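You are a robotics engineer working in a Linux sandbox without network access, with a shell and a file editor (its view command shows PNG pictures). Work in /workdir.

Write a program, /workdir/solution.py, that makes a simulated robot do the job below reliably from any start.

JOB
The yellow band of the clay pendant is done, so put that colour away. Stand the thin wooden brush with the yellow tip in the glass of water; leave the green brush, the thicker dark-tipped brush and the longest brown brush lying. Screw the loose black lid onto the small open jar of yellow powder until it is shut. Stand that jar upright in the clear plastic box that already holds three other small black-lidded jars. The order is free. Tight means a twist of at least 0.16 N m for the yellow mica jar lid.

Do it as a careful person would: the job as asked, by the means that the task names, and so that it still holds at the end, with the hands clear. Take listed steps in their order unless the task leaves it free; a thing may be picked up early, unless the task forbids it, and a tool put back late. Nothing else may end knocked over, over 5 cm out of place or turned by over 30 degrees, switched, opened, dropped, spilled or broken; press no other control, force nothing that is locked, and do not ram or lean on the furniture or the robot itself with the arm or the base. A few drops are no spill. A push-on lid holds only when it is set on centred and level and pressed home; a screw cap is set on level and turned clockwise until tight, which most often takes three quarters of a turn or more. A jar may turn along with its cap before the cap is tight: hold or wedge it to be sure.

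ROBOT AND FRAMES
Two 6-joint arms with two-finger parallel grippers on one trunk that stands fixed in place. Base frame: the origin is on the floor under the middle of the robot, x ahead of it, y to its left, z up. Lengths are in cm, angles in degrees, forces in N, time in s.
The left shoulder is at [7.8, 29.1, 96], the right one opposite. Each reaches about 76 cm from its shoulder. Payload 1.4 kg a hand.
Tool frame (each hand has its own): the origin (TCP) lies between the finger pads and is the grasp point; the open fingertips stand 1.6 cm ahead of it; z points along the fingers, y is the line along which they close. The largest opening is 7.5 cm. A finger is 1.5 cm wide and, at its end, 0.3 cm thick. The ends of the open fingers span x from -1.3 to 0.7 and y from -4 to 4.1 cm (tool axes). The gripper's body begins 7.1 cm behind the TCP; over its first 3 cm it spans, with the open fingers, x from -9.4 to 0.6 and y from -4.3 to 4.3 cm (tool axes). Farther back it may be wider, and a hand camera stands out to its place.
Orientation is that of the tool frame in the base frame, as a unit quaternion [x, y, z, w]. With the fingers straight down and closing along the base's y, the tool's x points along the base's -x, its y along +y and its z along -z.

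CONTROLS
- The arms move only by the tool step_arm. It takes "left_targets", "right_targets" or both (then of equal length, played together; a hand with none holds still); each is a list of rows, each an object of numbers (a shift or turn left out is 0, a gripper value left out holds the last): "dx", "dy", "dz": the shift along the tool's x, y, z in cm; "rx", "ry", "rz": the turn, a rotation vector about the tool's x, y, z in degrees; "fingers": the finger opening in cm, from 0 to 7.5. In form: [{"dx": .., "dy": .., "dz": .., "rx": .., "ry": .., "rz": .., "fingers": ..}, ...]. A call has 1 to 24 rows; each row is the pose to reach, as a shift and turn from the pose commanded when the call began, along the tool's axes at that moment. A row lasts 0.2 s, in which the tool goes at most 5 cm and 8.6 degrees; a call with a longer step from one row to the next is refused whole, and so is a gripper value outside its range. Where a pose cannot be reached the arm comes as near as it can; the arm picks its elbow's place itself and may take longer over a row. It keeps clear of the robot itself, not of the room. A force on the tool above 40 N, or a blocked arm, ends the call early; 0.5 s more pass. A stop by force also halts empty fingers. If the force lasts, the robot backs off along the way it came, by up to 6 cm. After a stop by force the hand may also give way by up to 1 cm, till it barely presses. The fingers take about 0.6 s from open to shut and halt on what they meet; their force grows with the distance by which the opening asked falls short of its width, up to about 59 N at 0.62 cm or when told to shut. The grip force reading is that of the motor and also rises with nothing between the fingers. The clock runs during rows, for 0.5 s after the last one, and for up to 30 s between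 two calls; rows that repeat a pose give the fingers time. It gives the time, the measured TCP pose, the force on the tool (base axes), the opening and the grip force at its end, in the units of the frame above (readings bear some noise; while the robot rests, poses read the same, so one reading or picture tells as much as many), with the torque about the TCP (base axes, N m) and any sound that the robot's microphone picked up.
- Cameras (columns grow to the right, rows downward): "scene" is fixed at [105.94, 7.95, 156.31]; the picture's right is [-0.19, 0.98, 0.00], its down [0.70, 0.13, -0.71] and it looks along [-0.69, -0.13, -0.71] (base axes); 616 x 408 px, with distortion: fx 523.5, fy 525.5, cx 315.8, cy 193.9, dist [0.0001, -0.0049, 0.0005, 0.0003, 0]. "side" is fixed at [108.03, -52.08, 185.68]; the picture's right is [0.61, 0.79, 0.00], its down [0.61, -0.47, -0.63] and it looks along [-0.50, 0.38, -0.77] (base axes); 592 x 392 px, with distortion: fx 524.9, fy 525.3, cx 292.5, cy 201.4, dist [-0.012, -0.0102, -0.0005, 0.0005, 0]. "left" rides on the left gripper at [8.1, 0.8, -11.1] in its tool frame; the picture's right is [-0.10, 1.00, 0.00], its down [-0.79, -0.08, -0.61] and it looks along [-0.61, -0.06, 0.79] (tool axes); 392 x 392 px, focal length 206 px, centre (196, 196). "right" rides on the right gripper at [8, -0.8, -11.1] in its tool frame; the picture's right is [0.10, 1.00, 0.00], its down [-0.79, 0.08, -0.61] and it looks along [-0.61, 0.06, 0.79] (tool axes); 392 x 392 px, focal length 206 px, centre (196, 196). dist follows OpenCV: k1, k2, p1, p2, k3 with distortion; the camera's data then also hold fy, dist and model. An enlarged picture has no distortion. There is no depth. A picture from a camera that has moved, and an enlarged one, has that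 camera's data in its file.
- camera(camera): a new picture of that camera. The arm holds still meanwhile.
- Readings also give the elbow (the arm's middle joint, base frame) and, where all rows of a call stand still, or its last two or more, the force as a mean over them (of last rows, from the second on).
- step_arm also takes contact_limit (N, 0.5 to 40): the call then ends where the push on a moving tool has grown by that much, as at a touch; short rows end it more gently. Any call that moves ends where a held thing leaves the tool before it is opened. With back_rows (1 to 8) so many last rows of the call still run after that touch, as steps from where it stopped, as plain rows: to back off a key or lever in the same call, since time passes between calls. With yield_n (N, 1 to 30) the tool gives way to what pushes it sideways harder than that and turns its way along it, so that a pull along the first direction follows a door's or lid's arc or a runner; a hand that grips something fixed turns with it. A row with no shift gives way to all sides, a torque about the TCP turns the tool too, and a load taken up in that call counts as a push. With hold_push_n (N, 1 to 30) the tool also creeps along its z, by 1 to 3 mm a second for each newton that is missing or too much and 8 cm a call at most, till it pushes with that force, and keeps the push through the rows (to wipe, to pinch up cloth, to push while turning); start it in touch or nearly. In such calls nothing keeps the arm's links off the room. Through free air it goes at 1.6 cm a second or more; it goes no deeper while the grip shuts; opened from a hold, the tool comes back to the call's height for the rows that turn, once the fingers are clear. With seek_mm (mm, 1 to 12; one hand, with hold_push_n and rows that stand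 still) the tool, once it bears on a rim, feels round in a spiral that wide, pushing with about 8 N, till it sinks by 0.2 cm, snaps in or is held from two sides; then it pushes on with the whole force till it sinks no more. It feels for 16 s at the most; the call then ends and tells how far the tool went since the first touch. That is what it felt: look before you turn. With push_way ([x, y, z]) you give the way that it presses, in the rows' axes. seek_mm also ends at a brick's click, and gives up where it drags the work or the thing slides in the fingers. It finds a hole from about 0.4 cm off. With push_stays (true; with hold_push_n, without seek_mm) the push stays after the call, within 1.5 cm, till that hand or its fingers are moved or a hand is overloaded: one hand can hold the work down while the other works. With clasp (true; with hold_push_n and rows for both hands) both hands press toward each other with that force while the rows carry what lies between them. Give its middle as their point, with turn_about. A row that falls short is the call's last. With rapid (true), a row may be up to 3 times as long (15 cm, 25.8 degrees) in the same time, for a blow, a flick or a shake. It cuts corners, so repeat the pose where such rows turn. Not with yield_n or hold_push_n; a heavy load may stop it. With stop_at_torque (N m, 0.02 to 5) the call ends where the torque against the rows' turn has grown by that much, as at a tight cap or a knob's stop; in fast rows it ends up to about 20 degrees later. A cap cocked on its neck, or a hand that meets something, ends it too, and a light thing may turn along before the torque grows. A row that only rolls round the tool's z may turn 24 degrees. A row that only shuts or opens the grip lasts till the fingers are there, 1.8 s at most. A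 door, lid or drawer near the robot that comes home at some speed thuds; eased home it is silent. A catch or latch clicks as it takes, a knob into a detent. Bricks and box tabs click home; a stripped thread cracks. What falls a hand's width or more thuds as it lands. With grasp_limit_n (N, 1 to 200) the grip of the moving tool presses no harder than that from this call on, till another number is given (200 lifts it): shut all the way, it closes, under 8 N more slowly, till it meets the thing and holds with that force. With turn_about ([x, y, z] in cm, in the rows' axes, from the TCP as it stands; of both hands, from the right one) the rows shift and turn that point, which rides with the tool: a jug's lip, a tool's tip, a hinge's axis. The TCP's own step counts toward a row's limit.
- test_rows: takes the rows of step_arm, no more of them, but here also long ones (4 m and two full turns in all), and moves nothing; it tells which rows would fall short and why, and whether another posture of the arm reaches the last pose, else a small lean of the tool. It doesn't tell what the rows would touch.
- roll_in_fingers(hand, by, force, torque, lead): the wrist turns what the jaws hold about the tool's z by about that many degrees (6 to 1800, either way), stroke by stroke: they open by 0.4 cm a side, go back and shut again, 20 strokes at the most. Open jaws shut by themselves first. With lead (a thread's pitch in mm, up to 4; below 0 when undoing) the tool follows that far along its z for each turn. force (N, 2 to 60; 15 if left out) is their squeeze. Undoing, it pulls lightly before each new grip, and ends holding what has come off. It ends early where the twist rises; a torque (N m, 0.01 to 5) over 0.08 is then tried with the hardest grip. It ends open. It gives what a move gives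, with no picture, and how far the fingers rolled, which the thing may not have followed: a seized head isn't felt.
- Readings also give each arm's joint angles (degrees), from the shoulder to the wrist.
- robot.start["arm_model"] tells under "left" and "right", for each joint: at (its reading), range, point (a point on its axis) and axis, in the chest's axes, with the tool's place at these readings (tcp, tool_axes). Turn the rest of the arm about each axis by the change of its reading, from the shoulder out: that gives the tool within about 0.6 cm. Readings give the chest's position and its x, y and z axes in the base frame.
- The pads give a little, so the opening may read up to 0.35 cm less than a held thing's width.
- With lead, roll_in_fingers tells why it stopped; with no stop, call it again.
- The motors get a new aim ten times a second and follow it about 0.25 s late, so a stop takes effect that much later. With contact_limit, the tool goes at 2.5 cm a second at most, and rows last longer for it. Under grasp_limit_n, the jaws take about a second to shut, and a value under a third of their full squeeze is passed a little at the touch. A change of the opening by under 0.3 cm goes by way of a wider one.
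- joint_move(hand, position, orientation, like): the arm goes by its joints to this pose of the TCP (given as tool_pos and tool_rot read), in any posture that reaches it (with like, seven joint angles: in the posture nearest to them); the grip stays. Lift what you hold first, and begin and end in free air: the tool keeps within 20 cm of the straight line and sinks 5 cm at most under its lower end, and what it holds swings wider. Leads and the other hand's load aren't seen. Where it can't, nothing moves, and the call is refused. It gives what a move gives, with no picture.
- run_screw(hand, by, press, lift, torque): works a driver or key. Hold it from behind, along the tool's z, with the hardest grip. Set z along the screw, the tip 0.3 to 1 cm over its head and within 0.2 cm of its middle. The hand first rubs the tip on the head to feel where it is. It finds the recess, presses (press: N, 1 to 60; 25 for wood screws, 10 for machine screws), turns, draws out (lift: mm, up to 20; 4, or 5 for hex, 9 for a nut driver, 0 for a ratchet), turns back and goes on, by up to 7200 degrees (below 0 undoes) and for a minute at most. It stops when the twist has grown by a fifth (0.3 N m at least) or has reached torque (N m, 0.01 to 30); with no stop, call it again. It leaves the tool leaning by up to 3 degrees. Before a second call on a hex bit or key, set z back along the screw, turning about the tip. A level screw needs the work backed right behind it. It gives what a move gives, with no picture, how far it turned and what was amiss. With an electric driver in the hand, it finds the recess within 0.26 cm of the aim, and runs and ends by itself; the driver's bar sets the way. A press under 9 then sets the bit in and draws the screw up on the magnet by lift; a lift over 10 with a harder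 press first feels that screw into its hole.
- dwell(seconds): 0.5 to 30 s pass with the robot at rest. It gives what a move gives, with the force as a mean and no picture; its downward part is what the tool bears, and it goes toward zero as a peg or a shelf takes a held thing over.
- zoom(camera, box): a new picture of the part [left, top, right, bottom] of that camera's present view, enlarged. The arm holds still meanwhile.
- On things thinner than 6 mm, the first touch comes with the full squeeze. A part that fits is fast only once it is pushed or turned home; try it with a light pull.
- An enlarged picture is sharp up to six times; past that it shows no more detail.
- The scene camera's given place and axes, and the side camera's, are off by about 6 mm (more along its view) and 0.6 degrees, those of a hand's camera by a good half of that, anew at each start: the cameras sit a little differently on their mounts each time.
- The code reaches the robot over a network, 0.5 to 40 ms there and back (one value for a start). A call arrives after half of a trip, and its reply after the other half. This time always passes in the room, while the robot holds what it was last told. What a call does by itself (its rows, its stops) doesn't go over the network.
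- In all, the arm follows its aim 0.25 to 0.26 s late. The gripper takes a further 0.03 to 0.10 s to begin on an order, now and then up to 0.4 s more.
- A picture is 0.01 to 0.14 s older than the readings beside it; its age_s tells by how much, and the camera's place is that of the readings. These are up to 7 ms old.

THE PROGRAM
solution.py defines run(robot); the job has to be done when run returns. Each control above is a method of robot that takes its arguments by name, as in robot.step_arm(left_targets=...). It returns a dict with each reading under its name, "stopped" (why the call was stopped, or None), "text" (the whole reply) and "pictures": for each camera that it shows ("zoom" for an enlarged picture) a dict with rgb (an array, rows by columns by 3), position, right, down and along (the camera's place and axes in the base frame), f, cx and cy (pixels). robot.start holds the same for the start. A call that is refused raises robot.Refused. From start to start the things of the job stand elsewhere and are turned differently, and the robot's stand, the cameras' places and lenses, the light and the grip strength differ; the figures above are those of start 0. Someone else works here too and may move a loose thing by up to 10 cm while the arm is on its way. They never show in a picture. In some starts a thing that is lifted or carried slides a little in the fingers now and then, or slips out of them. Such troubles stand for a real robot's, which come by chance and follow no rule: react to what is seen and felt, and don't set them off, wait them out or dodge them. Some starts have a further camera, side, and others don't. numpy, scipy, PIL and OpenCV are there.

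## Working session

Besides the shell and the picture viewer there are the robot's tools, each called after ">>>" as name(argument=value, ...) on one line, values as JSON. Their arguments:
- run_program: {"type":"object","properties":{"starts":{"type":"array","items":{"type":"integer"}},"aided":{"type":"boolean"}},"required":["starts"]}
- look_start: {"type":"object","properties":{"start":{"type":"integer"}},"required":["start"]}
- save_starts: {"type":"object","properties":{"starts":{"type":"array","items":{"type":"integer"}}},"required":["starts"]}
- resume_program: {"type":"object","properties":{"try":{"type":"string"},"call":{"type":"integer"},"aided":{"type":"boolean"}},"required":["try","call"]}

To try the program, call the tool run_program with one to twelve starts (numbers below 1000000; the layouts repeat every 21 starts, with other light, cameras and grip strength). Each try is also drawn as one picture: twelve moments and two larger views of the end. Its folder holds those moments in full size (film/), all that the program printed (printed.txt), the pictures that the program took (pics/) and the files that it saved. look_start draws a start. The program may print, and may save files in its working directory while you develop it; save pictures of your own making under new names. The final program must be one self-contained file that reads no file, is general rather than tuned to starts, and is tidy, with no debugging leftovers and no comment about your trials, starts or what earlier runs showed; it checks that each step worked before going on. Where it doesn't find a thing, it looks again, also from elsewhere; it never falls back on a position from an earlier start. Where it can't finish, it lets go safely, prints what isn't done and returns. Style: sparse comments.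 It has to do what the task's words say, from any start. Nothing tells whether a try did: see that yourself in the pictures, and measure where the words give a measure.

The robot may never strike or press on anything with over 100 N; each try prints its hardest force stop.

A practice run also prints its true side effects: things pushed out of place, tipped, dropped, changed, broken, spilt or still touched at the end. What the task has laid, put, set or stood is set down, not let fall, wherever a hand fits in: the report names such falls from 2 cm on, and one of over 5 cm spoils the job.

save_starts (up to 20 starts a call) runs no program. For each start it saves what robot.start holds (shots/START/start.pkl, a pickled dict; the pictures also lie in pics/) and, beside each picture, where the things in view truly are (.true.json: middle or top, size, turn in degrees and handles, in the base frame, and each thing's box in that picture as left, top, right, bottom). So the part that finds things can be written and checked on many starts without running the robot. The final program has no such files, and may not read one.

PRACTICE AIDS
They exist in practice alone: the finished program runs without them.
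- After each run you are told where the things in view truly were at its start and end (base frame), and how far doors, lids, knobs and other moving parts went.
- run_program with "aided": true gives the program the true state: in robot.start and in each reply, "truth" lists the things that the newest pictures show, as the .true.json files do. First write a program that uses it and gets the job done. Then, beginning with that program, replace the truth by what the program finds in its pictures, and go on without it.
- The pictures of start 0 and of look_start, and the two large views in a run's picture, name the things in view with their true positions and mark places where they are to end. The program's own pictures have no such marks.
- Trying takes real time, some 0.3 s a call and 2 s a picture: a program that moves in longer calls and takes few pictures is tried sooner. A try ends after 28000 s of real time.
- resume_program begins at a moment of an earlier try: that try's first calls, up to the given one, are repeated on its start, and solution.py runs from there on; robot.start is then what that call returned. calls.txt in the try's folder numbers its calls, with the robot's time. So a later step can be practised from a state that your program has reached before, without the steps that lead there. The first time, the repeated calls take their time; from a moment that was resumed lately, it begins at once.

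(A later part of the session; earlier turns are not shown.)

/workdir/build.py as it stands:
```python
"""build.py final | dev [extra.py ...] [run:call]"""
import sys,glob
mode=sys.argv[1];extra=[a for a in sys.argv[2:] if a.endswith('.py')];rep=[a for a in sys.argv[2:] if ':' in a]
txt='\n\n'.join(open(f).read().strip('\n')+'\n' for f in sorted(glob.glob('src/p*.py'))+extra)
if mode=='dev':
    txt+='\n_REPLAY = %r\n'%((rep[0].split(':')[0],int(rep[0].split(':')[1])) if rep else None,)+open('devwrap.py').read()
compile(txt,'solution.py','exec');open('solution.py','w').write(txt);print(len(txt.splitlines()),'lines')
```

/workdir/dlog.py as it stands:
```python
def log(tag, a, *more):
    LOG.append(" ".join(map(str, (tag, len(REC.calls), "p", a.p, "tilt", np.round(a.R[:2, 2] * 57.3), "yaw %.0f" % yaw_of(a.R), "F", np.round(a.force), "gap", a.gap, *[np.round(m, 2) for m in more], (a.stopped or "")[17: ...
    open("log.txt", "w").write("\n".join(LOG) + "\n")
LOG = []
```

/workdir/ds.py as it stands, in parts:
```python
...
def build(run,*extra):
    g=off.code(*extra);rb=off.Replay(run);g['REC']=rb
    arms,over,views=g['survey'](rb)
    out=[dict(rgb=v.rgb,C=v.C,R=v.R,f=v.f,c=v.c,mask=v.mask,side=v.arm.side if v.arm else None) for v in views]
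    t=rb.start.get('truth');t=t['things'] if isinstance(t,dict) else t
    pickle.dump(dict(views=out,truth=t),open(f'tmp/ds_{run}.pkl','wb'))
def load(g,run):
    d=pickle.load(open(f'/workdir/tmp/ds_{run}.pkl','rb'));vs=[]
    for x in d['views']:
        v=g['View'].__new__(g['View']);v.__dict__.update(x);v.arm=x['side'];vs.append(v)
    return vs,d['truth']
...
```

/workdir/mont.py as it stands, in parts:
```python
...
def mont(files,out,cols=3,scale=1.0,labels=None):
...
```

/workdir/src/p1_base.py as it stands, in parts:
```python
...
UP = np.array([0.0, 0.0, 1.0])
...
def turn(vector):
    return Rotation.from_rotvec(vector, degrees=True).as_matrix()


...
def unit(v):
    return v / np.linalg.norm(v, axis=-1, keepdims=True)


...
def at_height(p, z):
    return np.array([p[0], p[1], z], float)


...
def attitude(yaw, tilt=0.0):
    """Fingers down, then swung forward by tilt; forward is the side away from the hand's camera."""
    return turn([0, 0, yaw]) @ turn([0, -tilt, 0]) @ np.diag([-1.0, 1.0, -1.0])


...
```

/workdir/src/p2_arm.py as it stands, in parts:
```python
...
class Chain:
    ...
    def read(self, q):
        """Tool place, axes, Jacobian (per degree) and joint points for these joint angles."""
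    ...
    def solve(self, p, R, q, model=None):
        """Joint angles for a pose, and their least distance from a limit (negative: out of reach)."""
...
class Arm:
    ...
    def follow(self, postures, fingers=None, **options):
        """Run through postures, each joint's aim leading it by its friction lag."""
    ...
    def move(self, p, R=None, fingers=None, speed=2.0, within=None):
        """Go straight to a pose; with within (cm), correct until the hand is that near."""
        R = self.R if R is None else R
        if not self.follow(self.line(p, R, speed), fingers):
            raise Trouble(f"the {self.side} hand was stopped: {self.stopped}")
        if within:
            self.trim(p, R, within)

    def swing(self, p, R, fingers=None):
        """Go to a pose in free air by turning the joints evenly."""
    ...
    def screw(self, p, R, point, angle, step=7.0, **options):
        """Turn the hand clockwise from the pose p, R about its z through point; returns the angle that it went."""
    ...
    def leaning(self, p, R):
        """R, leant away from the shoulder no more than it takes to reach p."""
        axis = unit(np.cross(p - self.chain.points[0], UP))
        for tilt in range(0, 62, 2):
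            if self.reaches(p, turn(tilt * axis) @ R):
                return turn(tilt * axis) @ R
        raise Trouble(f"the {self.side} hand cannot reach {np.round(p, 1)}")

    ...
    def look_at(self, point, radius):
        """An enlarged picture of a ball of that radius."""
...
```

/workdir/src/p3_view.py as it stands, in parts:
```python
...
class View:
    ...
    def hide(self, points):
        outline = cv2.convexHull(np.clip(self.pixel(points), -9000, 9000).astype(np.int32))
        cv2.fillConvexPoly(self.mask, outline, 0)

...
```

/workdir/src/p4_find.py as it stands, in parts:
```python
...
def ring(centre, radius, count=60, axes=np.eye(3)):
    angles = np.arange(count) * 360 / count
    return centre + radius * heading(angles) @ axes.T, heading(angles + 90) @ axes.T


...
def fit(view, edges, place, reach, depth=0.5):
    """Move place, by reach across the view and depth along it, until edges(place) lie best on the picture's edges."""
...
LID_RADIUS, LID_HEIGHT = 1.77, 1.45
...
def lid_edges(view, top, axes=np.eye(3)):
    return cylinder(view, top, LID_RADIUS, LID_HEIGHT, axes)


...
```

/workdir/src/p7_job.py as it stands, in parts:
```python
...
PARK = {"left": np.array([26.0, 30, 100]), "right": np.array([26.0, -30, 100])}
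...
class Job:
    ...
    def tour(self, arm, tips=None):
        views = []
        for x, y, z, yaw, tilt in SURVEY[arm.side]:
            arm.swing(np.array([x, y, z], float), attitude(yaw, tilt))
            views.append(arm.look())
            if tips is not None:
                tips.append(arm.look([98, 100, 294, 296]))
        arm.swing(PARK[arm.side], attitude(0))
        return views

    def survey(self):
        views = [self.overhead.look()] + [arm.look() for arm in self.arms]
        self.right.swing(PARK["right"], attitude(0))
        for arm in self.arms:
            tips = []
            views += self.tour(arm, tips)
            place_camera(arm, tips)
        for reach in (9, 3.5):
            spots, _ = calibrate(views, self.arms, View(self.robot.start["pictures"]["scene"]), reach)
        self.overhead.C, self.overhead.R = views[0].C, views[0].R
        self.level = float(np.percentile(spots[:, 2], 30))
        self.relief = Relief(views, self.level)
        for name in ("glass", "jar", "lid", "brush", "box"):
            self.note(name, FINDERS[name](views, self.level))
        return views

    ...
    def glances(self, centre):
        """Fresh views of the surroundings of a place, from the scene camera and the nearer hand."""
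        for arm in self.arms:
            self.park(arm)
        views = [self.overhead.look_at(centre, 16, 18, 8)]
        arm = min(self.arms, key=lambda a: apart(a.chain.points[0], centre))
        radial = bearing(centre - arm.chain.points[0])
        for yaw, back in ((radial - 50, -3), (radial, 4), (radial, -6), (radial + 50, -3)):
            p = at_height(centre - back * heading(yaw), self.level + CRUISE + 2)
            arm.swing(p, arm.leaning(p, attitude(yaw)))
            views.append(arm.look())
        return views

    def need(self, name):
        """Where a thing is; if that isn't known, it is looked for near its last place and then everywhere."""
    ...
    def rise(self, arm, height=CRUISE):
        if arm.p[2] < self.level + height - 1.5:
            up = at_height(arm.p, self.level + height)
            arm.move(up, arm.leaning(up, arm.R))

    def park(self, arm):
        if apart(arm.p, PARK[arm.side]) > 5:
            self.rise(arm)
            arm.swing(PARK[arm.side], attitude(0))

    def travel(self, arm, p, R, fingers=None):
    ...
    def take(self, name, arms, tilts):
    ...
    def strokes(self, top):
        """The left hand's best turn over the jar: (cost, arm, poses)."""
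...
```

View /workdir/tmp/a.png

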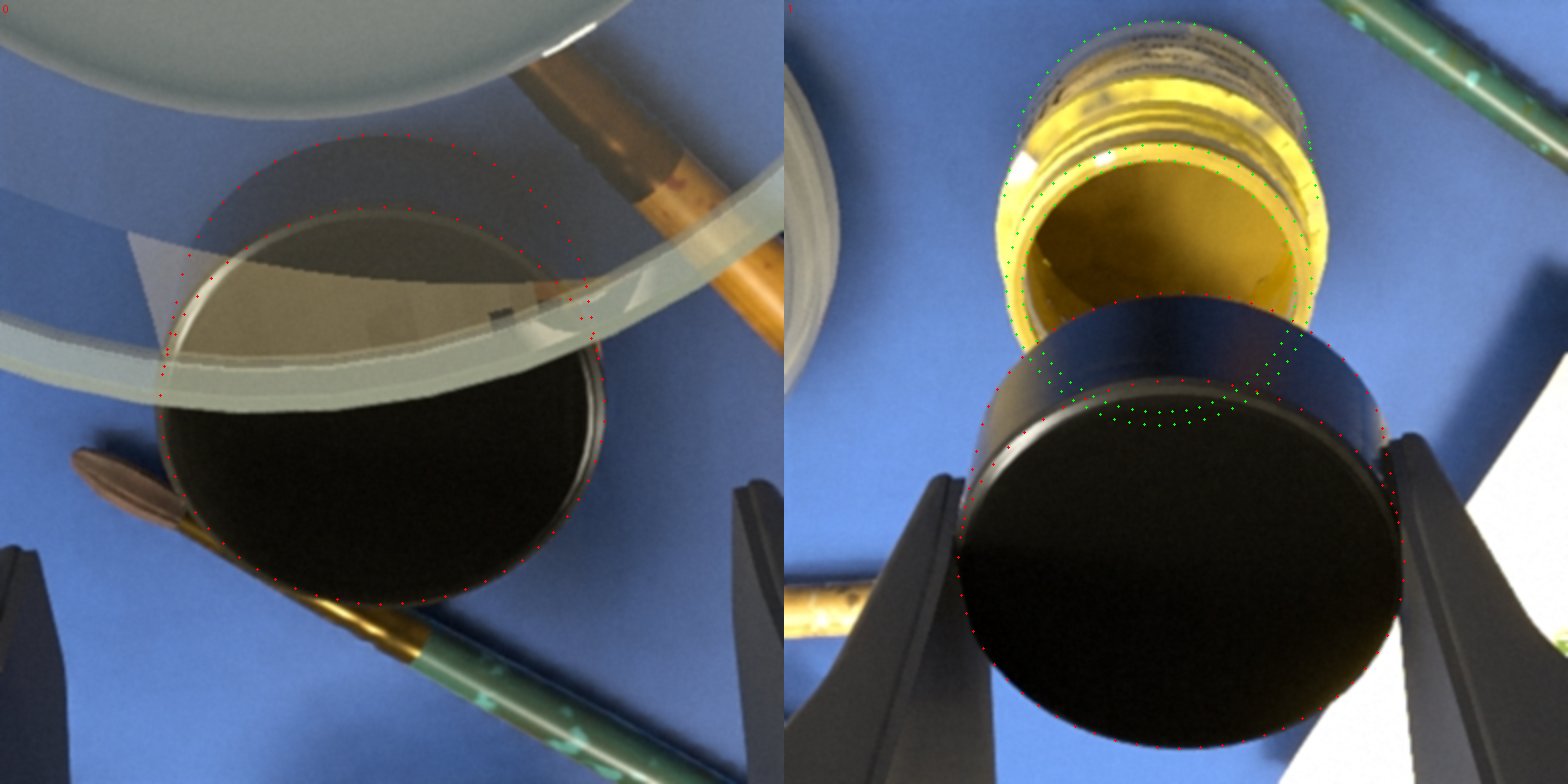

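```bash
cd /workdir
python3 - <<'EOF'
s=open('/workdir/src/p7_job.py').read()
s=s.replace('''        arm.swing(PARK[arm.side], attitude(0))
        return views''','''        self.park(arm)
        return views''')
s=s.replace('''            self.rise(arm)
            arm.swing(PARK[arm.side], attitude(0))''','''            self.rise(arm)
            arm.swing(PARK[arm.side], arm.leaning(PARK[arm.side], attitude(0)))''')
s=s.replace('''            right.swing(PARK["right"], attitude(0))

''','''            self.park(right)

''')
open('/workdir/src/p7_job.py','w').write(s)
EOF
cat > e5.py <<'EOF'
def tr():
    t = REC.camera(camera="left")["truth"]; t = t["things"] if isinstance(t, dict) else t
    d = {x["name"][-3:]: np.array(x["centre"]) for x in t if x["name"].startswith("yellow")}
    return d.get("lid", np.zeros(3)) - d.get("jar", np.array([46.1, 15.5, 81.8]))

def cap_jar(self):
    arm = self.left
    self.take("lid", [arm], [0])
    hold = self.hold
    top = self.need("jar")
    R = self.strokes(top)[2][0][1]
    self.travel(arm, top + 5.5 * UP, arm.leaning(top + 5.5 * UP, R))
    for k in range(12):
        view = arm.look_at(top + 2 * UP, 4.5)
        axes = arm.R @ hold.axes
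        lid, _ = fit(view, lambda v, t: lid_edges(v, t, axes), hold.place, 0.5)
        hold.point = arm.R.T @ (lid - arm.p)
        view.hide(np.concatenate([ring(lid - h * axes[:, 2], LID_RADIUS + 0.1, axes=axes)[0] for h in (0, LID_HEIGHT)]))
        top, s = fit(view, jar_edges, top, 1)
        p = top + LID_HEIGHT * UP - R @ hold.point
        n = len(REC.calls)
        arm.move(p + 0.35 * UP, R, within=0.08)
        e0 = arm.p - p
        arm.move(p - 0.55 * UP, R, speed=0.15)
        print(k, len(REC.calls) - n, "in hand", hold.point, "jar", top, "trim", e0, "end", arm.p - p, "true", tr())
        arm.move(top + (5.5 if k % 2 else 4.5) * UP, R)
    raise SystemError
Job.cap_jar = cap_jar
EOF
python3 build.py dev dlog.py aid.py e5.py 021_start0:45
```

```text
1369 lines
```

>>> resume_program(try="021_start0", call=45, aided=true)

```text
start 0: the program ran to its end; ended at 166 s after 96 calls; force stops 0; side effects: brush green was pushed out of place; jar yellow/cap is still touched; picture: runs/022_start0/film.png
truly, at the start (base frame, cm): round paint brush middle [36.2, 16.5, 80.4], turned 92.0 degrees; water cup top [39.5, 3.1, 80.7], turned -90.0 degrees; yellow mica jar middle [46.1, 15.5, 81.8], turned 161.0 degrees; clear pigment box top [63.9, -15.6, 80.1], turned -116.0 degrees; short paint brush middle [39.2, 14.5, 80.4], turned -79.0 degrees; brush water glass middle [39.5, 3.2, 83.9], turned -90.0 degrees; order form middle [37.1, -23.2, 80.0], its own corners [[30.6, -9.0, 80.1], [29.6, -36.9, 80.0], [43.6, -37.4, 80.0], [44.6, -9.5, 80.0]], 100% lying open; thin paint brush middle [42.4, 16.7, 80.4], turned -69.0 degrees; yellow mica jar lid middle [43.0, 9.0, 80.8], turned -90.0 degrees; long paint brush middle [44.9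, -0.8, 80.5], turned -7.0 degrees; clay scrap middle [49.0, -24.4, 84.6], turned 168.0 degrees; clear plastic bag middle [48.8, -24.3, 84.5]; packing slip middle [47.4, -19.8, 80.0], its own corners [[42.7, -8.7, 80.0], [38.9, -28.3, 80.0], [52.1, -30.9, 80.0], [55.9, -11.3, 80.0]], 100% lying open; clay scrap middle [48.8, -24.6, 83.9], turned -124.0 degrees; paper scrap middle [43.7, 26.5, 80.3], its own corners [[37.3, 29.0, 80.7], [43.1, 19.7, 81.3], [50.2, 23.9, 80.8], [44.3, 33.4, 80.4]], 100% lying open; clay scrap middle [49.2, -24.3, 83.2], turned -170.0 degrees
truly, at the end (base frame, cm): round paint brush middle [36.2, 16.5, 80.4], turned 92.0 degrees; water cup top [39.5, 3.1, 80.6], turned -90.0 degrees; yellow mica jar middle [46.0, 15.4, 81.8], turned 160.0 degrees; clear pigment box top [63.9, -15.6, 80.1], turned -116.0 degrees; yellow mica jar lid middle [45.9, 15.3, 87.7], turned -88.0 degrees; thin paint brush middle [42.4, 16.8, 80.4], turned -69.0 degrees; silicone mat middle [48.5, 17.3, 80.1], turned -90.0 degrees; bead pot lid middle [52.2, 11.6, 81.2], turned 67.0 degrees; needle tool middle [51.8, 18.8, 80.5], turned -32.0 degrees; short paint brush middle [39.0, 14.5, 80.4], turned -78.0 degrees; bead pot middle [52.2, 11.6, 80.7], turned 67.0 degrees; paper scrap middle [43.7, 26.5, 80.3], its own corners [[37.3, 29.0, 80.7], [43.1, 19.7, 81.3], [50.2, 23.9, 80.8], [44.3, 33.4, 80.4]], 100% lying open; oval clay pendant middle [45.0, 27.3, 80.3], turned -60.0 degrees; glitter pot lid middle [47.9, 2.9, 80.9], turned -70.0 degrees; brush water glass middle [39.5, 3.1, 83.9], turned -90.0 degrees; glitter pot middle [47.9, 2.9, 80.6], turned -70.0 degrees
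0 3 in hand [ 0.08 -0.03  0.25] jar [46.28 15.34 83.15] trim [-0.01  0.01  0.29] end [ 0.09 -0.02 -0.08] true [0.2 0.1 2.3]
1 2 in hand [ 0.09 -0.03  0.24] jar [46.2  15.22 83.36] trim [-0.04  0.02  0.3 ] end [-0.03  0.03 -0.69] true [0.  0.  1.9]
2 2 in hand [ 0.1  -0.03  0.23] jar [46.18 15.23 83.41] trim [ 0.05 -0.03  0.34] end [ 0.13 -0.14 -0.2 ] true [ 0.1 -0.2  2.4]
3 7 in hand [ 0.11 -0.03  0.22] jar [46.17 15.27 83.41] trim [ 0.04 -0.06  0.36] end [ 0.11 -0.14 -0.17] true [ 0.1 -0.2  2.4]
4 10 in hand [ 0.11 -0.    0.21] jar [46.29 15.3  83.29] trim [ 0.05 -0.09  0.44] end [ 0.04 -0.09 -0.05] true [ 0.2 -0.2  2.4]
5 3 in hand [ 0.11 -0.01  0.21] jar [46.2  15.27 83.26] trim [-0.01 -0.06  0.33] end [ 0.05  0.01 -0.06] true [ 0.1 -0.1  2.4]
6 3 in hand [ 0.12 -0.01  0.2 ] jar [46.25 15.24 83.25] trim [-0.   -0.06  0.37] end [ 0.08 -0.   -0.05] true [ 0.2 -0.2  2.3]
7 2 in hand [ 0.08 -0.01  0.25] jar [46.21 15.18 83.27] trim [0.02 0.03 0.32] end [ 0.07 -0.1  -0.04] true [ 0.1 -0.3  2.4]
8 4 in hand [ 0.13 -0.    0.19] jar [46.16 15.21 83.32] trim [-0.05 -0.05  0.32] end [ 0.12 -0.06 -0.06] true [ 0.1 -0.2  2.4]
9 2 in hand [ 0.09 -0.01  0.24] jar [46.16 15.16 83.29] trim [ 0.07 -0.01  0.31] end [ 0.08 -0.1  -0.08] true [ 0.1 -0.3  2.4]
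10 8 in hand [ 0.1  -0.01  0.23] jar [46.24 15.24 83.18] trim [ 0.04 -0.06  0.34] end [ 0.06 -0.05  0.03] true [ 0.2 -0.1  2.4]
11 5 in hand [ 0.1  -0.01  0.23] jar [46.19 15.16 83.41] trim [ 0.02 -0.06  0.34] end [ 0.17 -0.14 -0.18] true [ 0.2 -0.2  2.4]
Traceback (most recent call last):
  File "solution.py", line 1364, in run
    _run(rec)
    ~~~~^^^^^
  File "solution.py", line 1233, in run
    step()
    ~~~~^^
  File "solution.py", line 1102, in close_jar
    self.cap_jar()
    ~~~~~~~~~~~~^^
  File "solution.py", line 1318, in cap_jar
    raise SystemError
SystemError

calls 141
```

```bash
cd /workdir && cat > t3.py <<'EOF'
import pickle,numpy as np,mont,sys
d=pickle.load(open('runs/022_start0/rec.pkl','rb'))
ims=[];lab=[]
last={}
for n,(name,kw,r) in enumerate(d['calls'],1):
    if isinstance(r,dict) and r.get('truth'):
        t=r['truth'];t=t['things'] if isinstance(t,dict) else t
        for x in t:
            if 'brush' in x['name'] and 'glass' not in x['name']:
                s=(x['centre'],x['yaw'],x.get('tilt'))
                if last.get(x['name'])!=s: print(n,x['name'],s,[k for k in x if k not in('name','centre','yaw','tilt','size','box')])
                last[x['name']]=s
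        if n>45 and name=='camera': ims.append(r['pictures']['left']['rgb']);lab.append(n)
mont.mont([ims[0],ims[-1]],'tmp/a.png',2,2.0)
EOF
python3 t3.py; ls runs/022_start0; cat runs/022_start0/log.txt
```

```text
1 round paint brush ([36.2, 16.5, 80.4], 92.0, 0) ['foot_top_z']
1 short paint brush ([39.2, 14.5, 80.4], -79.0, 0) ['foot_top_z']
1 thin paint brush ([42.4, 16.7, 80.4], -69.0, 0) ['foot_top_z']
1 long paint brush ([44.9, -0.8, 80.5], -7.0, 1) ['foot_top_z']
49 short paint brush ([39.0, 14.5, 80.4], -78.0, 0) ['foot_top_z']
49 thin paint brush ([42.4, 16.7, 80.5], -69.0, 1) ['foot_top_z']
50 thin paint brush ([42.4, 16.8, 80.4], -69.0, 45) ['foot_top_z']
50 long paint brush ([44.9, -0.9, 80.5], -7.0, 0) ['foot_top_z']
calls.txt
film
film.png
log.txt
pics
printed.txt
rec.pkl
solution.py
fit lid 48 p [43.12  9.13 84.83] tilt [ 0. -0.] yaw 60 F [0. 0. 2.] gap 5.0 [-0.04 -0.34 -0.17] 0.44 
```

View /workdir/runs/022_start0/film.png

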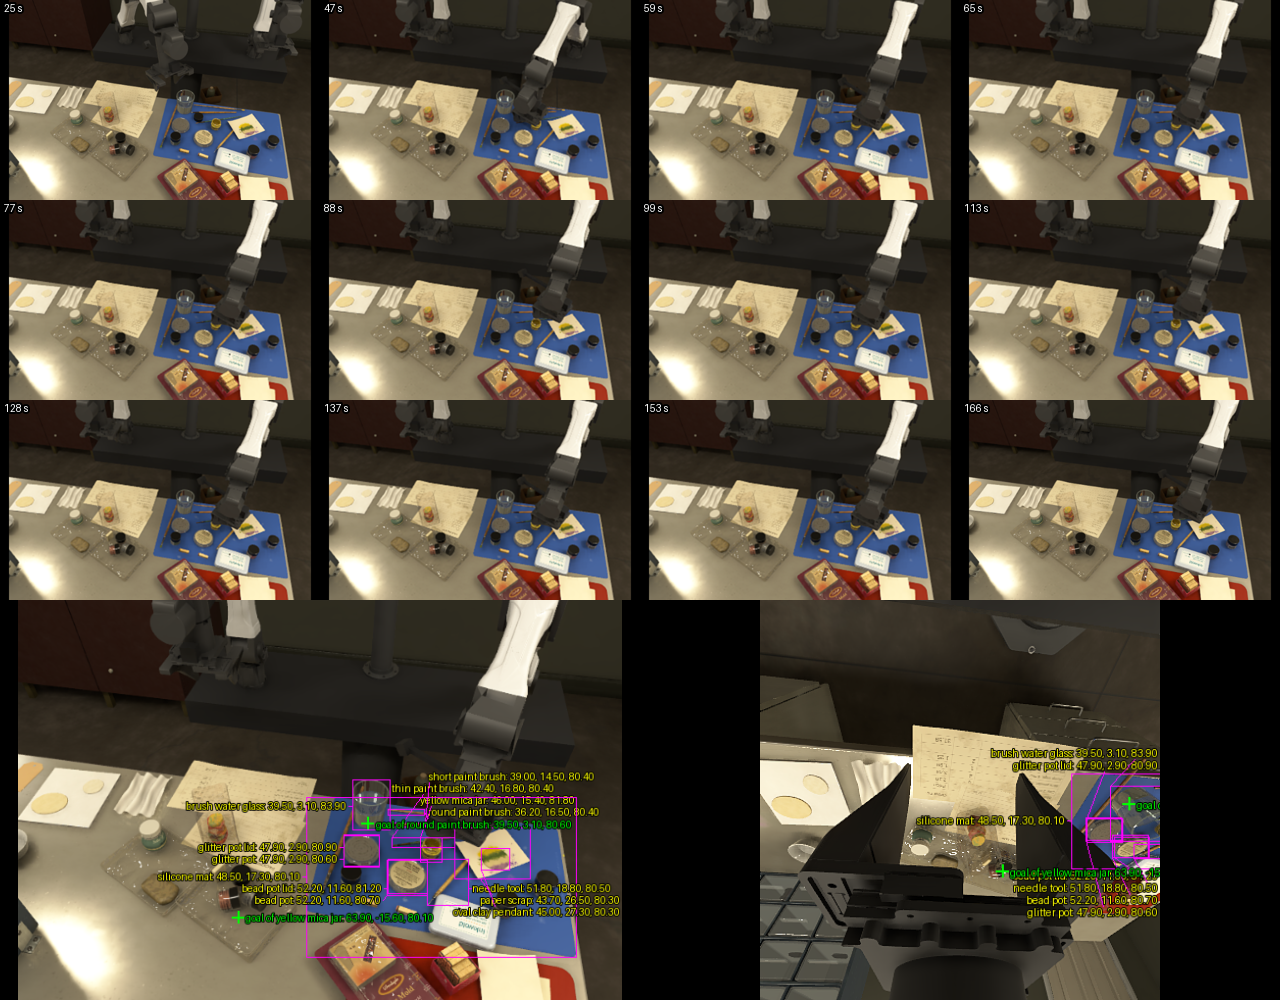

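```bash
cd /workdir
sed -n 46,58p runs/022_start0/calls.txt | cut -c1-80
cat > e5.py <<'EOF'
def tr():
    t = REC.camera(camera="left")["truth"]; t = t["things"] if isinstance(t, dict) else t
    d = {x["name"][-3:]: x for x in t if x["name"].startswith("yellow")}
    return (np.subtract(d["lid"]["centre"], d["jar"]["centre"]), d["lid"]["tilt"], d["jar"]["tilt"]) if len(d) == 2 else d

def cap_jar(self):
    arm = self.left
    self.take("lid", [arm], [0])
    hold = self.hold
    top = self.need("jar")
    R = self.strokes(top)[2][0][1]
    out = unit(at_height(top - arm.chain.points[0], 0)); side = np.cross(UP, out)
    def pose(top, tilt, ahead, rise):
        M = turn(-tilt * side)
        return top + ahead * out + rise * UP + M @ (LID_HEIGHT * UP - R @ hold.point), M @ R
    self.travel(arm, *pose(top, 20, -0.5, 3.2))
    for k, (e1, e2) in enumerate([(0, 0), (0, 0), (.25, 0), (-.25, 0), (0, .25), (0, -.25), (.2, .2), (-.2, -.2), (-.2, .2), (.2, -.2)]):
        view = arm.look_at(top + 1.5 * UP, 4.5)
        axes = arm.R @ hold.axes
        lid, _ = fit(view, lambda v, t: lid_edges(v, t, axes), hold.place, 0.5)
        hold.point = arm.R.T @ (lid - arm.p)
        view.hide(np.concatenate([ring(lid - h * axes[:, 2], LID_RADIUS + 0.1, axes=axes)[0] for h in (0, LID_HEIGHT)]))
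        top, s = fit(view, jar_edges, top, 1)
        aim = top + e1 * out + e2 * side
        arm.move(*pose(aim, 20, -0.6, 0.9), within=0.12)
        way = np.array([(20, -0.6, 0.9), (20, -0.55, 0.2), (20, 0.25, 0.15), (6, 0.3, -0.15), (0, 0.1, -0.45), (0, 0.05, -0.55)])
        postures, q = [], arm.q
        for a, b, n in zip(way, way[1:], (4, 5, 8, 5, 2)):
            for w in np.linspace(a, b, n + 1)[1:]:
                q = arm.chain.solve(*pose(aim, *w), q)[0]
                postures.append(q)
        arm.follow(postures)
        print(k, e1, e2, "jar", top, "end", arm.p - pose(top, 0, 0, 0)[0], "true", tr())
        arm.move(arm.p + 1.5 * UP, R, speed=0.5)
        arm.move(*pose(top, 20, -0.5, 3.2))
    raise SystemError
Job.cap_jar = cap_jar
EOF
python3 build.py dev dlog.py aid.py e5.py 022_start0:52
```

```text
46 40.5 s step_arm
47 43.3 s step_arm
48 43.3 s zoom
49 45.5 s step_arm
50 46.6 s step_arm
51 48.7 s step_arm
52 51.6 s step_arm
53 52.8 s step_arm
54 55.1 s step_arm
55 55.1 s zoom
56 57.4 s step_arm
57 58.7 s step_arm
58 60.6 s step_arm
1378 lines
```

>>> resume_program(try="022_start0", call=52, aided=true)

```text
start 0: the program ran to its end; ended at 199 s after 75 calls; force stops 0; side effects: brush green was pushed out of place; jar yellow/cap is still touched; picture: runs/023_start0/film.png
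truly, at the start (base frame, cm): round paint brush middle [36.2, 16.5, 80.4], turned 92.0 degrees; water cup top [39.5, 3.1, 80.7], turned -90.0 degrees; yellow mica jar middle [46.1, 15.5, 81.8], turned 161.0 degrees; clear pigment box top [63.9, -15.6, 80.1], turned -116.0 degrees; short paint brush middle [39.2, 14.5, 80.4], turned -79.0 degrees; brush water glass middle [39.5, 3.2, 83.9], turned -90.0 degrees; order form middle [37.1, -23.2, 80.0], its own corners [[30.6, -9.0, 80.1], [29.6, -36.9, 80.0], [43.6, -37.4, 80.0], [44.6, -9.5, 80.0]], 100% lying open; thin paint brush middle [42.4, 16.7, 80.4], turned -69.0 degrees; yellow mica jar lid middle [43.0, 9.0, 80.8], turned -90.0 degrees; long paint brush middle [44.9, -0.8, 80.5], turned -7.0 degrees; clay scrap middle [49.0, -24.4, 84.6], turned 168.0 degrees; clear plastic bag middle [48.8, -24.3, 84.5]; packing slip middle [47.4, -19.8, 80.0], its own corners [[42.7, -8.7, 80.0], [38.9, -28.3, 80.0], [52.1, -30.9, 80.0], [55.9, -11.3, 80.0]], 100% lying open; clay scrap middle [48.8, -24.6, 83.9], turned -124.0 degrees; paper scrap middle [43.7, 26.5, 80.3], its own corners [[37.3, 29.0, 80.7], [43.1, 19.7, 81.3], [50.2, 23.9, 80.8], [44.3, 33.4, 80.4]], 100% lying open; clay scrap middle [49.2, -24.3, 83.2], turned -170.0 degrees
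truly, at the end (base frame, cm): round paint brush middle [36.2, 16.5, 80.4], turned 92.0 degrees; water cup top [39.5, 3.1, 80.6], turned -90.0 degrees; yellow mica jar middle [46.4, 15.6, 81.8], turned 148.0 degrees; clear pigment box top [63.9, -15.6, 80.1], turned -116.0 degrees; yellow mica jar lid middle [45.5, 15.9, 87.8], turned -90.0 degrees; thin paint brush middle [42.4, 16.8, 80.4], turned -69.0 degrees; silicone mat middle [48.5, 17.3, 80.1], turned -90.0 degrees; short paint brush middle [39.0, 14.5, 80.4], turned -78.0 degrees; needle tool middle [51.8, 18.8, 80.5], turned -32.0 degrees; bead pot lid middle [52.2, 11.6, 81.2], turned 67.0 degrees; bead pot middle [52.2, 11.6, 80.7], turned 67.0 degrees; paper scrap middle [43.7, 26.5, 80.3], its own corners [[37.3, 29.0, 80.7], [43.1, 19.7, 81.3], [50.2, 23.9, 80.8], [44.3, 33.4, 80.4]], 100% lying open; oval clay pendant middle [45.0, 27.3, 80.3], turned -60.0 degrees; brush water glass middle [39.5, 3.1, 83.9], turned -90.0 degrees; glitter pot lid middle [47.9, 2.9, 80.9], turned -70.0 degrees; glitter pot middle [47.9, 2.9, 80.6], turned -70.0 degrees
0 0 0 jar [45.79 15.35 83.33] end [ 0.19 -0.05 -0.09] true (array([-0.1,  0. ,  2.4]), 2, 0)
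1 0 0 jar [45.81 15.46 83.3 ] end [ 0.32 -0.05 -0.15] true (array([-0.1,  0.1,  2.4]), 2, 2)
2 0.25 0 jar [45.86 15.51 83.19] end [ 0.36 -0.19 -0.43] true (array([0.1, 0.1, 2. ]), 3, 0)
3 -0.25 0 jar [45.78 15.52 83.23] end [ 0.14 -0.08 -0.03] true (array([-0.1,  0.2,  2.4]), 2, 1)
4 0 0.25 jar [45.75 15.45 83.36] end [ 0.22  0.18 -0.54] true (array([0.1, 0.1, 2.1]), 2, 0)
5 0 -0.25 jar [45.7  15.7  83.15] end [ 0.18 -0.34  0.03] true (array([-0.3,  0. ,  2.4]), 2, 0)
6 0.2 0.2 jar [45.92 15.57 83.25] end [ 0.33  0.01 -0.49] true (array([-0.1,  0.1,  2. ]), 2, 0)
7 -0.2 -0.2 jar [45.95 15.69 83.32] end [-0.06 -0.26 -0.07] true (array([-0.5,  0. ,  2.4]), 2, 0)
8 -0.2 0.2 jar [46.07 15.67 83.3 ] end [-0.    0.08 -0.13] true (array([-0.3,  0.3,  2.4]), 2, 0)
9 0.2 -0.2 jar [46.09 15.7  83.31] end [ 0.27 -0.31 -0.09] true (array([-0.1,  0.1,  2.4]), 2, 0)
Traceback (most recent call last):
  File "solution.py", line 1373, in run
    _run(rec)
    ~~~~^^^^^
  File "solution.py", line 1233, in run
    step()
    ~~~~^^
  File "solution.py", line 1102, in close_jar
    self.cap_jar()
    ~~~~~~~~~~~~^^
  File "solution.py", line 1327, in cap_jar
    raise SystemError
SystemError

calls 127
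```

```bash
cd /workdir && for r in 012 013; do echo == $r; tail -n +4 runs/${r}_start0/printed.txt | cut -c1-200 | head -22; done; sed -n '/^def run/,/^_REPLAY/p' runs/012_start0/solution.py | tail -22
```

```text
== 012
 51 p [46.21 15.57 86.09] tilt [ 0.2 -0. ] yaw 34.9 F [ 0.3  0.1 -0.2] T [-0.02 -0.04 -0.01] gap 7.51 
[46.4  15.26 83.4 ] 0.6245053120148487
 55 p [43.15  9.1  85.95] tilt [-0.2  0.1] yaw 35.2 F [-2.5  1.8 -0.5] T [ 0.    0.   -0.01] gap 5.51 
[43.14  8.62 81.55] 0.5086405277252197
 58 p [43.23  8.73 81.97] tilt [-0. -0.] yaw 35.0 F [ 0.2 -0.9  1.5] T [0.01 0.   0.01] gap 5.51 
 59 p [43.13  8.77 81.78] tilt [-0.1 -0. ] yaw 35.0 F [ 3.54 -1.4   0.09] T [ 0.03 -0.01 -0.01] gap 3.48 
 63 p [46.48 15.23 86.99] tilt [ 0.2 -0.2] yaw 35.2 F [ 1.9 -0.3  0.6] T [-0.05  0.01  0.02] gap 3.48 
[ 0.09 -0.05  0.42] 0.6876592167088242
 65 p [46.45 15.35 85.56] tilt [-0.2  0. ] yaw 35.1 F [-1.2  0.2  1. ] T [0.01 0.03 0.03] gap 3.48 
    [('jar', [46.1, 15.5, 81.8], 161.0, 0), ('lid', [45.8, 15.4, 84.6], -91.0, 1)]
 67 p [46.4  15.44 85.07] tilt [ 0.5 -0.2] yaw 35.2 F [ 5.31 -1.52  5.86] T [ 0.13 -0.25  0.03] gap 3.48 
    [('jar', [46.1, 15.6, 81.8], 161.0, 1), ('lid', [46.0, 15.5, 84.1], -91.0, 1)]
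 69 p [46.28 15.44 84.27] tilt [ 0.9 -1. ] yaw 12.0 F [ 4.2 -0.3  5.7] T [ 0.02 -0.11  0.04] gap 3.48 
    [('jar', [45.8, 15.7, 81.8], 149.0, 2), ('lid', [45.8, 15.7, 83.3], -114.0, 2)]
 71 p [46.03 15.24 84.26] tilt [ 1.4 -1.3] yaw -12.5 F [-5.7  1.9  8.2] T [-0.02 -0.24  0.06] gap 3.48 
    [('jar', [45.6, 15.6, 81.8], 141.0, 2), ('lid', [45.6, 15.6, 83.3], -138.0, 2)]
 73 p [45.87 15.17 84.21] tilt [ 1.2 -1.5] yaw -36.5 F [ 8.2 -3.  11.1] T [-0.11 -0.16  0.12] gap 3.48 
    [('jar', [45.5, 15.6, 81.8], 138.0, 2), ('lid', [45.5, 15.6, 83.2], -162.0, 2)]
 75 p [45.72 15.18 84.11] tilt [ 1.2 -1.1] yaw -60.3 F [-0.9 -1.2 11.4] T [-0.04 -0.13  0.05] gap 3.48 
    [('jar', [45.5, 15.5, 81.8], 135.0, 1), ('lid', [45.5, 15.6, 83.2], 174.0, 2)]
 77 p [45.58 15.15 84.09] tilt [ 1. -1.] yaw -84.4 F [ 6.  -3.3 10.5] T [-0.1  -0.04  0.06] gap 3.48 
    [('jar', [45.5, 15.5, 81.8], 134.0, 1), ('lid', [45.5, 15.6, 83.2], 150.0, 1)]
== 013
 51 p [46.21 15.57 86.09] tilt [ 0.2 -0. ] yaw 34.9 F [ 0.3  0.1 -0.2] T [-0.02 -0.04 -0.01] gap 7.51 
[46.4  15.26 83.4 ] 0.6245053120148487
 55 p [43.15  9.1  85.95] tilt [-0.2  0.1] yaw 35.2 F [-2.5  1.8 -0.5] T [ 0.    0.   -0.01] gap 5.51 
[43.14  8.62 81.55] 0.5086405277252197
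 58 p [43.23  8.73 81.97] tilt [-0. -0.] yaw 35.0 F [ 0.2 -0.9  1.5] T [0.01 0.   0.01] gap 5.51 
 59 p [43.13  8.77 81.78] tilt [-0.1 -0. ] yaw 35.0 F [ 3.54 -1.4   0.09] T [ 0.03 -0.01 -0.01] gap 3.48 
 63 p [46.48 15.23 86.99] tilt [ 0.2 -0.2] yaw 35.2 F [ 1.9 -0.3  0.6] T [-0.05  0.01  0.02] gap 3.48 
[ 0.09 -0.05  0.42] 0.6876592167088242
 65 p [46.45 15.35 85.56] tilt [-0.2  0. ] yaw 35.1 F [-1.2  0.2  1. ] T [0.01 0.03 0.03] gap 3.48 
    [('jar', [46.1, 15.5, 81.8], 161.0, 0), ('lid', [45.8, 15.4, 84.6], -91.0, 1)]
 67 p [46.4  15.44 85.07] tilt [ 0.5 -0.2] yaw 35.2 F [ 5.31 -1.52  5.86] T [ 0.13 -0.25  0.03] gap 3.48 
    [('jar', [46.1, 15.6, 81.8], 161.0, 1), ('lid', [46.0, 15.5, 84.1], -91.0, 1)]
 69 p [46.28 15.44 84.27] tilt [ 0.9 -1. ] yaw 12.0 F [ 4.2 -0.3  5.7] T [ 0.02 -0.11  0.04] gap 3.48 
    [('jar', [45.8, 15.7, 81.8], 149.0, 2), ('lid', [45.8, 15.7, 83.3], -114.0, 2)]
 71 p [46.03 15.24 84.26] tilt [ 1.4 -1.3] yaw -12.5 F [-5.7  1.9  8.2] T [-0.02 -0.24  0.06] gap 3.48 
    [('jar', [45.6, 15.6, 81.8], 141.0, 2), ('lid', [45.6, 15.6, 83.3], -138.0, 2)]
 73 p [45.87 15.17 84.21] tilt [ 1.2 -1.5] yaw -36.5 F [ 8.2 -3.  11.1] T [-0.11 -0.16  0.12] gap 3.48 
    [('jar', [45.5, 15.6, 81.8], 138.0, 2), ('lid', [45.5, 15.6, 83.2], -162.0, 2)]
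 75 p [45.72 15.18 84.11] tilt [ 1.2 -1.1] yaw -60.3 F [-0.9 -1.2 11.4] T [-0.04 -0.13  0.05] gap 3.48 
    [('jar', [45.5, 15.5, 81.8], 135.0, 1), ('lid', [45.5, 15.6, 83.2], 174.0, 2)]
 77 p [45.58 15.15 84.09] tilt [ 1. -1.] yaw -84.4 F [ 6.  -3.3 10.5] T [-0.1  -0.04  0.06] gap 3.48 
    [('jar', [45.5, 15.5, 81.8], 134.0, 1), ('lid', [45.5, 15.6, 83.2], 150.0, 1)]
    held = L.R.T @ (top - L.p); print(held, s)
    L.move(jar + (LID_HEIGHT + 0.3) * UP - R @ held, R, within=0.08); show(L)
    tru(robot)
    L.command([L.aim] * 12, hold_push_n=6); show(L)
    tru(robot)
    for k in range(5):
        r = robot.step_arm(left_targets=[{"rz": 6.0 * i} for i in (1, 2, 3, 4)], hold_push_n=10, turn_about=[float(x) for x in held]); L.take(r); show(L)
        tru(robot)
    print(r["text"])

_REPLAY = None
def run(robot):
    old = _pickle.load(open(f"/workdir/runs/{_REPLAY[0]}/rec.pkl", "rb")) if _REPLAY else None
    rec = _Recorder(robot, old, _REPLAY[1] if _REPLAY else 0)
    globals()["REC"] = rec
    try:
        _run(rec)
    except Exception:
        print(_tb.format_exc()[-700:])
    finally:
        _pickle.dump({"start": rec.start, "calls": rec.calls}, open("rec.pkl", "wb"))
        print("calls", len(rec.calls))
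```

```bash
cd /workdir && python3 - <<'EOF'
s=open('e5.py').read()
s=s[:s.index("    out = unit")]+'''    self.travel(arm, top + 5 * UP, R)
    for k, (e1, e2) in enumerate([(0, 0), (0, 0), (.2, 0), (-.2, 0), (0, .2), (0, -.2), (.2, .2), (-.2, -.2), (-.2, .2), (.2, -.2)]):
        view = arm.look_at(top + 1.5 * UP, 4.5)
        axes = arm.R @ hold.axes
        lid, _ = fit(view, lambda v, t: lid_edges(v, t, axes), hold.place, 0.5)
        hold.point = arm.R.T @ (lid - arm.p)
        view.hide(np.concatenate([ring(lid - h * axes[:, 2], LID_RADIUS + 0.1, axes=axes)[0] for h in (0, LID_HEIGHT)]))
        top, s = fit(view, jar_edges, top, 1)
        centre = top + LID_HEIGHT * UP + [e1 - 0.1, e2 + 0.13, 0]
        p = centre - R @ hold.point
        arm.move(p + 0.35 * UP, R, within=0.1)
        arm.look_at(top, 3.5)
        arm.move(p - 0.6 * UP, R, speed=0.15)
        arm.look_at(top, 3.5)
        print(k, e1, e2, "end", arm.p - p, "true", *tr(), end=" ")
        R1 = R
        for a in (-25, -25, 25):
            arm.screw(centre - 0.6 * UP - R1 @ hold.point, R1, centre, a, step=5.0)
            R1 = turn([0, 0, -a]) @ R1
            print("| %.2f" % (arm.p - p)[2], end=" ")
        print(*tr())
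        arm.move(arm.p + 1.5 * UP, R1, speed=0.5)
        arm.move(top + 5 * UP, R)
    raise SystemError
Job.cap_jar = cap_jar
'''
open('e5.py','w').write(s)
EOF
python3 build.py dev dlog.py aid.py e5.py 022_start0:52
```

```text
1377 lines
```

>>> resume_program(try="022_start0", call=52, aided=true)

```text
start 0: the program ran to its end; ended at 219 s after 136 calls; force stops 0; side effects: brush green was pushed out of place; jar yellow/cap is still touched; picture: runs/024_start0/film.png
truly, at the start (base frame, cm): round paint brush middle [36.2, 16.5, 80.4], turned 92.0 degrees; water cup top [39.5, 3.1, 80.7], turned -90.0 degrees; yellow mica jar middle [46.1, 15.5, 81.8], turned 161.0 degrees; clear pigment box top [63.9, -15.6, 80.1], turned -116.0 degrees; short paint brush middle [39.2, 14.5, 80.4], turned -79.0 degrees; brush water glass middle [39.5, 3.2, 83.9], turned -90.0 degrees; order form middle [37.1, -23.2, 80.0], its own corners [[30.6, -9.0, 80.1], [29.6, -36.9, 80.0], [43.6, -37.4, 80.0], [44.6, -9.5, 80.0]], 100% lying open; thin paint brush middle [42.4, 16.7, 80.4], turned -69.0 degrees; yellow mica jar lid middle [43.0, 9.0, 80.8], turned -90.0 degrees; long paint brush middle [44.9, -0.8, 80.5], turned -7.0 degrees; clay scrap middle [49.0, -24.4, 84.6], turned 168.0 degrees; clear plastic bag middle [48.8, -24.3, 84.5]; packing slip middle [47.4, -19.8, 80.0], its own corners [[42.7, -8.7, 80.0], [38.9, -28.3, 80.0], [52.1, -30.9, 80.0], [55.9, -11.3, 80.0]], 100% lying open; clay scrap middle [48.8, -24.6, 83.9], turned -124.0 degrees; paper scrap middle [43.7, 26.5, 80.3], its own corners [[37.3, 29.0, 80.7], [43.1, 19.7, 81.3], [50.2, 23.9, 80.8], [44.3, 33.4, 80.4]], 100% lying open; clay scrap middle [49.2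, -24.3, 83.2], turned -170.0 degrees
truly, at the end (base frame, cm): round paint brush middle [36.2, 16.5, 80.4], turned 92.0 degrees; water cup top [39.5, 3.1, 80.6], turned -90.0 degrees; yellow mica jar middle [43.2, 16.6, 87.5], turned 161.0 degrees; clear pigment box top [63.9, -15.6, 80.1], turned -116.0 degrees; yellow mica jar lid middle [43.2, 16.6, 89.0], turned -88.0 degrees; thin paint brush middle [42.4, 16.8, 80.4], turned -69.0 degrees; short paint brush middle [39.0, 14.5, 80.4], turned -78.0 degrees; silicone mat middle [48.5, 17.3, 80.1], turned -90.0 degrees; needle tool middle [51.8, 18.8, 80.5], turned -32.0 degrees; bead pot lid middle [52.2, 11.6, 81.2], turned 67.0 degrees; paper scrap middle [43.7, 26.5, 80.3], its own corners [[37.3, 29.0, 80.7], [43.1, 19.7, 81.3], [50.2, 23.9, 80.8], [44.3, 33.4, 80.4]], 100% lying open; bead pot middle [52.2, 11.6, 80.7], turned 67.0 degrees; oval clay pendant middle [45.0, 27.3, 80.3], turned -60.0 degrees; brush water glass middle [39.5, 3.1, 83.9], turned -90.0 degrees; glitter pot lid middle [47.9, 2.9, 80.9], turned -70.0 degrees; glitter pot middle [47.9, 2.9, 80.6], turned -70.0 degrees
0 0 0 end [ 0.16 -0.04 -0.25] true [0.1 0.1 2.3] 3 1 | -0.69 | -0.64 | -0.64 [0.1 0.2 1.8] 3 3
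1 0 0 end [ 0.04 -0.05 -0.69] true [-0.1  0.   1.8] 3 0 | -0.71 | -0.84 | -0.84 [0.  0.  1.4] 3 3
2 0.2 0 end [-0.08 -0.04 -0.74] true [0.1 0.  1.5] 3 3 | -0.78 | -0.69 | -0.69 [0.1 0.1 1.4] 3 3
3 -0.2 0 end [-0.08  0.02 -0.71] true [0.1 0.1 1.5] 3 3 | -0.71 | -0.69 | -0.69 [0.1 0.1 1.5] 3 3
4 0 0.2 end [-0.08 -0.09 -0.66] true [0.1 0.  1.4] 3 3 | -0.73 | -0.57 | -0.57 [0.1 0.  1.5] 3 3
5 0 -0.2 end [-0.03 -0.01 -0.71] true [0.1 0.  1.5] 3 3 | -0.67 | -0.55 | -0.55 [0.1 0.1 1.5] 3 3
6 0.2 0.2 end [ 0.03 -0.1  -0.85] true [0.1 0.  1.5] 3 3 | -0.59 | -0.61 | -0.61 [0.  0.  1.5] 3 3
7 -0.2 -0.2 end [-0.15  0.07 -0.85] true [0.1 0.  1.5] 3 3 | -0.78 | -0.64 | -0.64 [0.1 0.  1.5] 3 3
8 -0.2 0.2 end [ 0.07 -0.04 -0.62] true [0.1 0.  1.5] 2 2 | -0.47 | -0.52 | -0.52 [0.  0.1 1.5] 2 2
9 0.2 -0.2 end [-0.03 -0.01 -0.63] true [0.1 0.  1.4] 2 2 | -0.54 | -0.58 | -0.58 [0.  0.  1.5] 2 2
Traceback (most recent call last):
  File "solution.py", line 1372, in run
    _run(rec)
    ~~~~^^^^^
  File "solution.py", line 1233, in run
    step()
    ~~~~^^
  File "solution.py", line 1102, in close_jar
    self.cap_jar()
    ~~~~~~~~~~~~^^
  File "solution.py", line 1326, in cap_jar
    raise SystemError
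SystemError

calls 188
```

```bash
cd /workdir && python3 - <<'EOF'
s=open('e5.py').read()
s=s.replace("[(0, 0), (0, 0), (.2, 0), (-.2, 0), (0, .2), (0, -.2), (.2, .2), (-.2, -.2), (-.2, .2), (.2, -.2)]","[(.2, 0), (-.2, 0), (0, .2), (0, -.2), (.2, .2), (-.2, -.2), (-.2, .2), (.2, -.2), (0, 0), (0, 0)]")
s=s.replace("0.6 * UP","0.45 * UP")
s=s.replace("for a in (-25, -25, 25):","for a in (-25, -25, 25, 25):\n            if tr()[0][2] < 2.15:\n                break")
s=s.replace('''print(k, e1, e2, "end", arm.p - p, "true", *tr(), end=" ")''','''print(e1, e2, "z %.2f" % (arm.p - p)[2], *tr(), end=" ")''')
open('e5.py','w').write(s)
EOF
python3 build.py dev dlog.py aid.py e5.py 022_start0:52
```

```text
1379 lines
```

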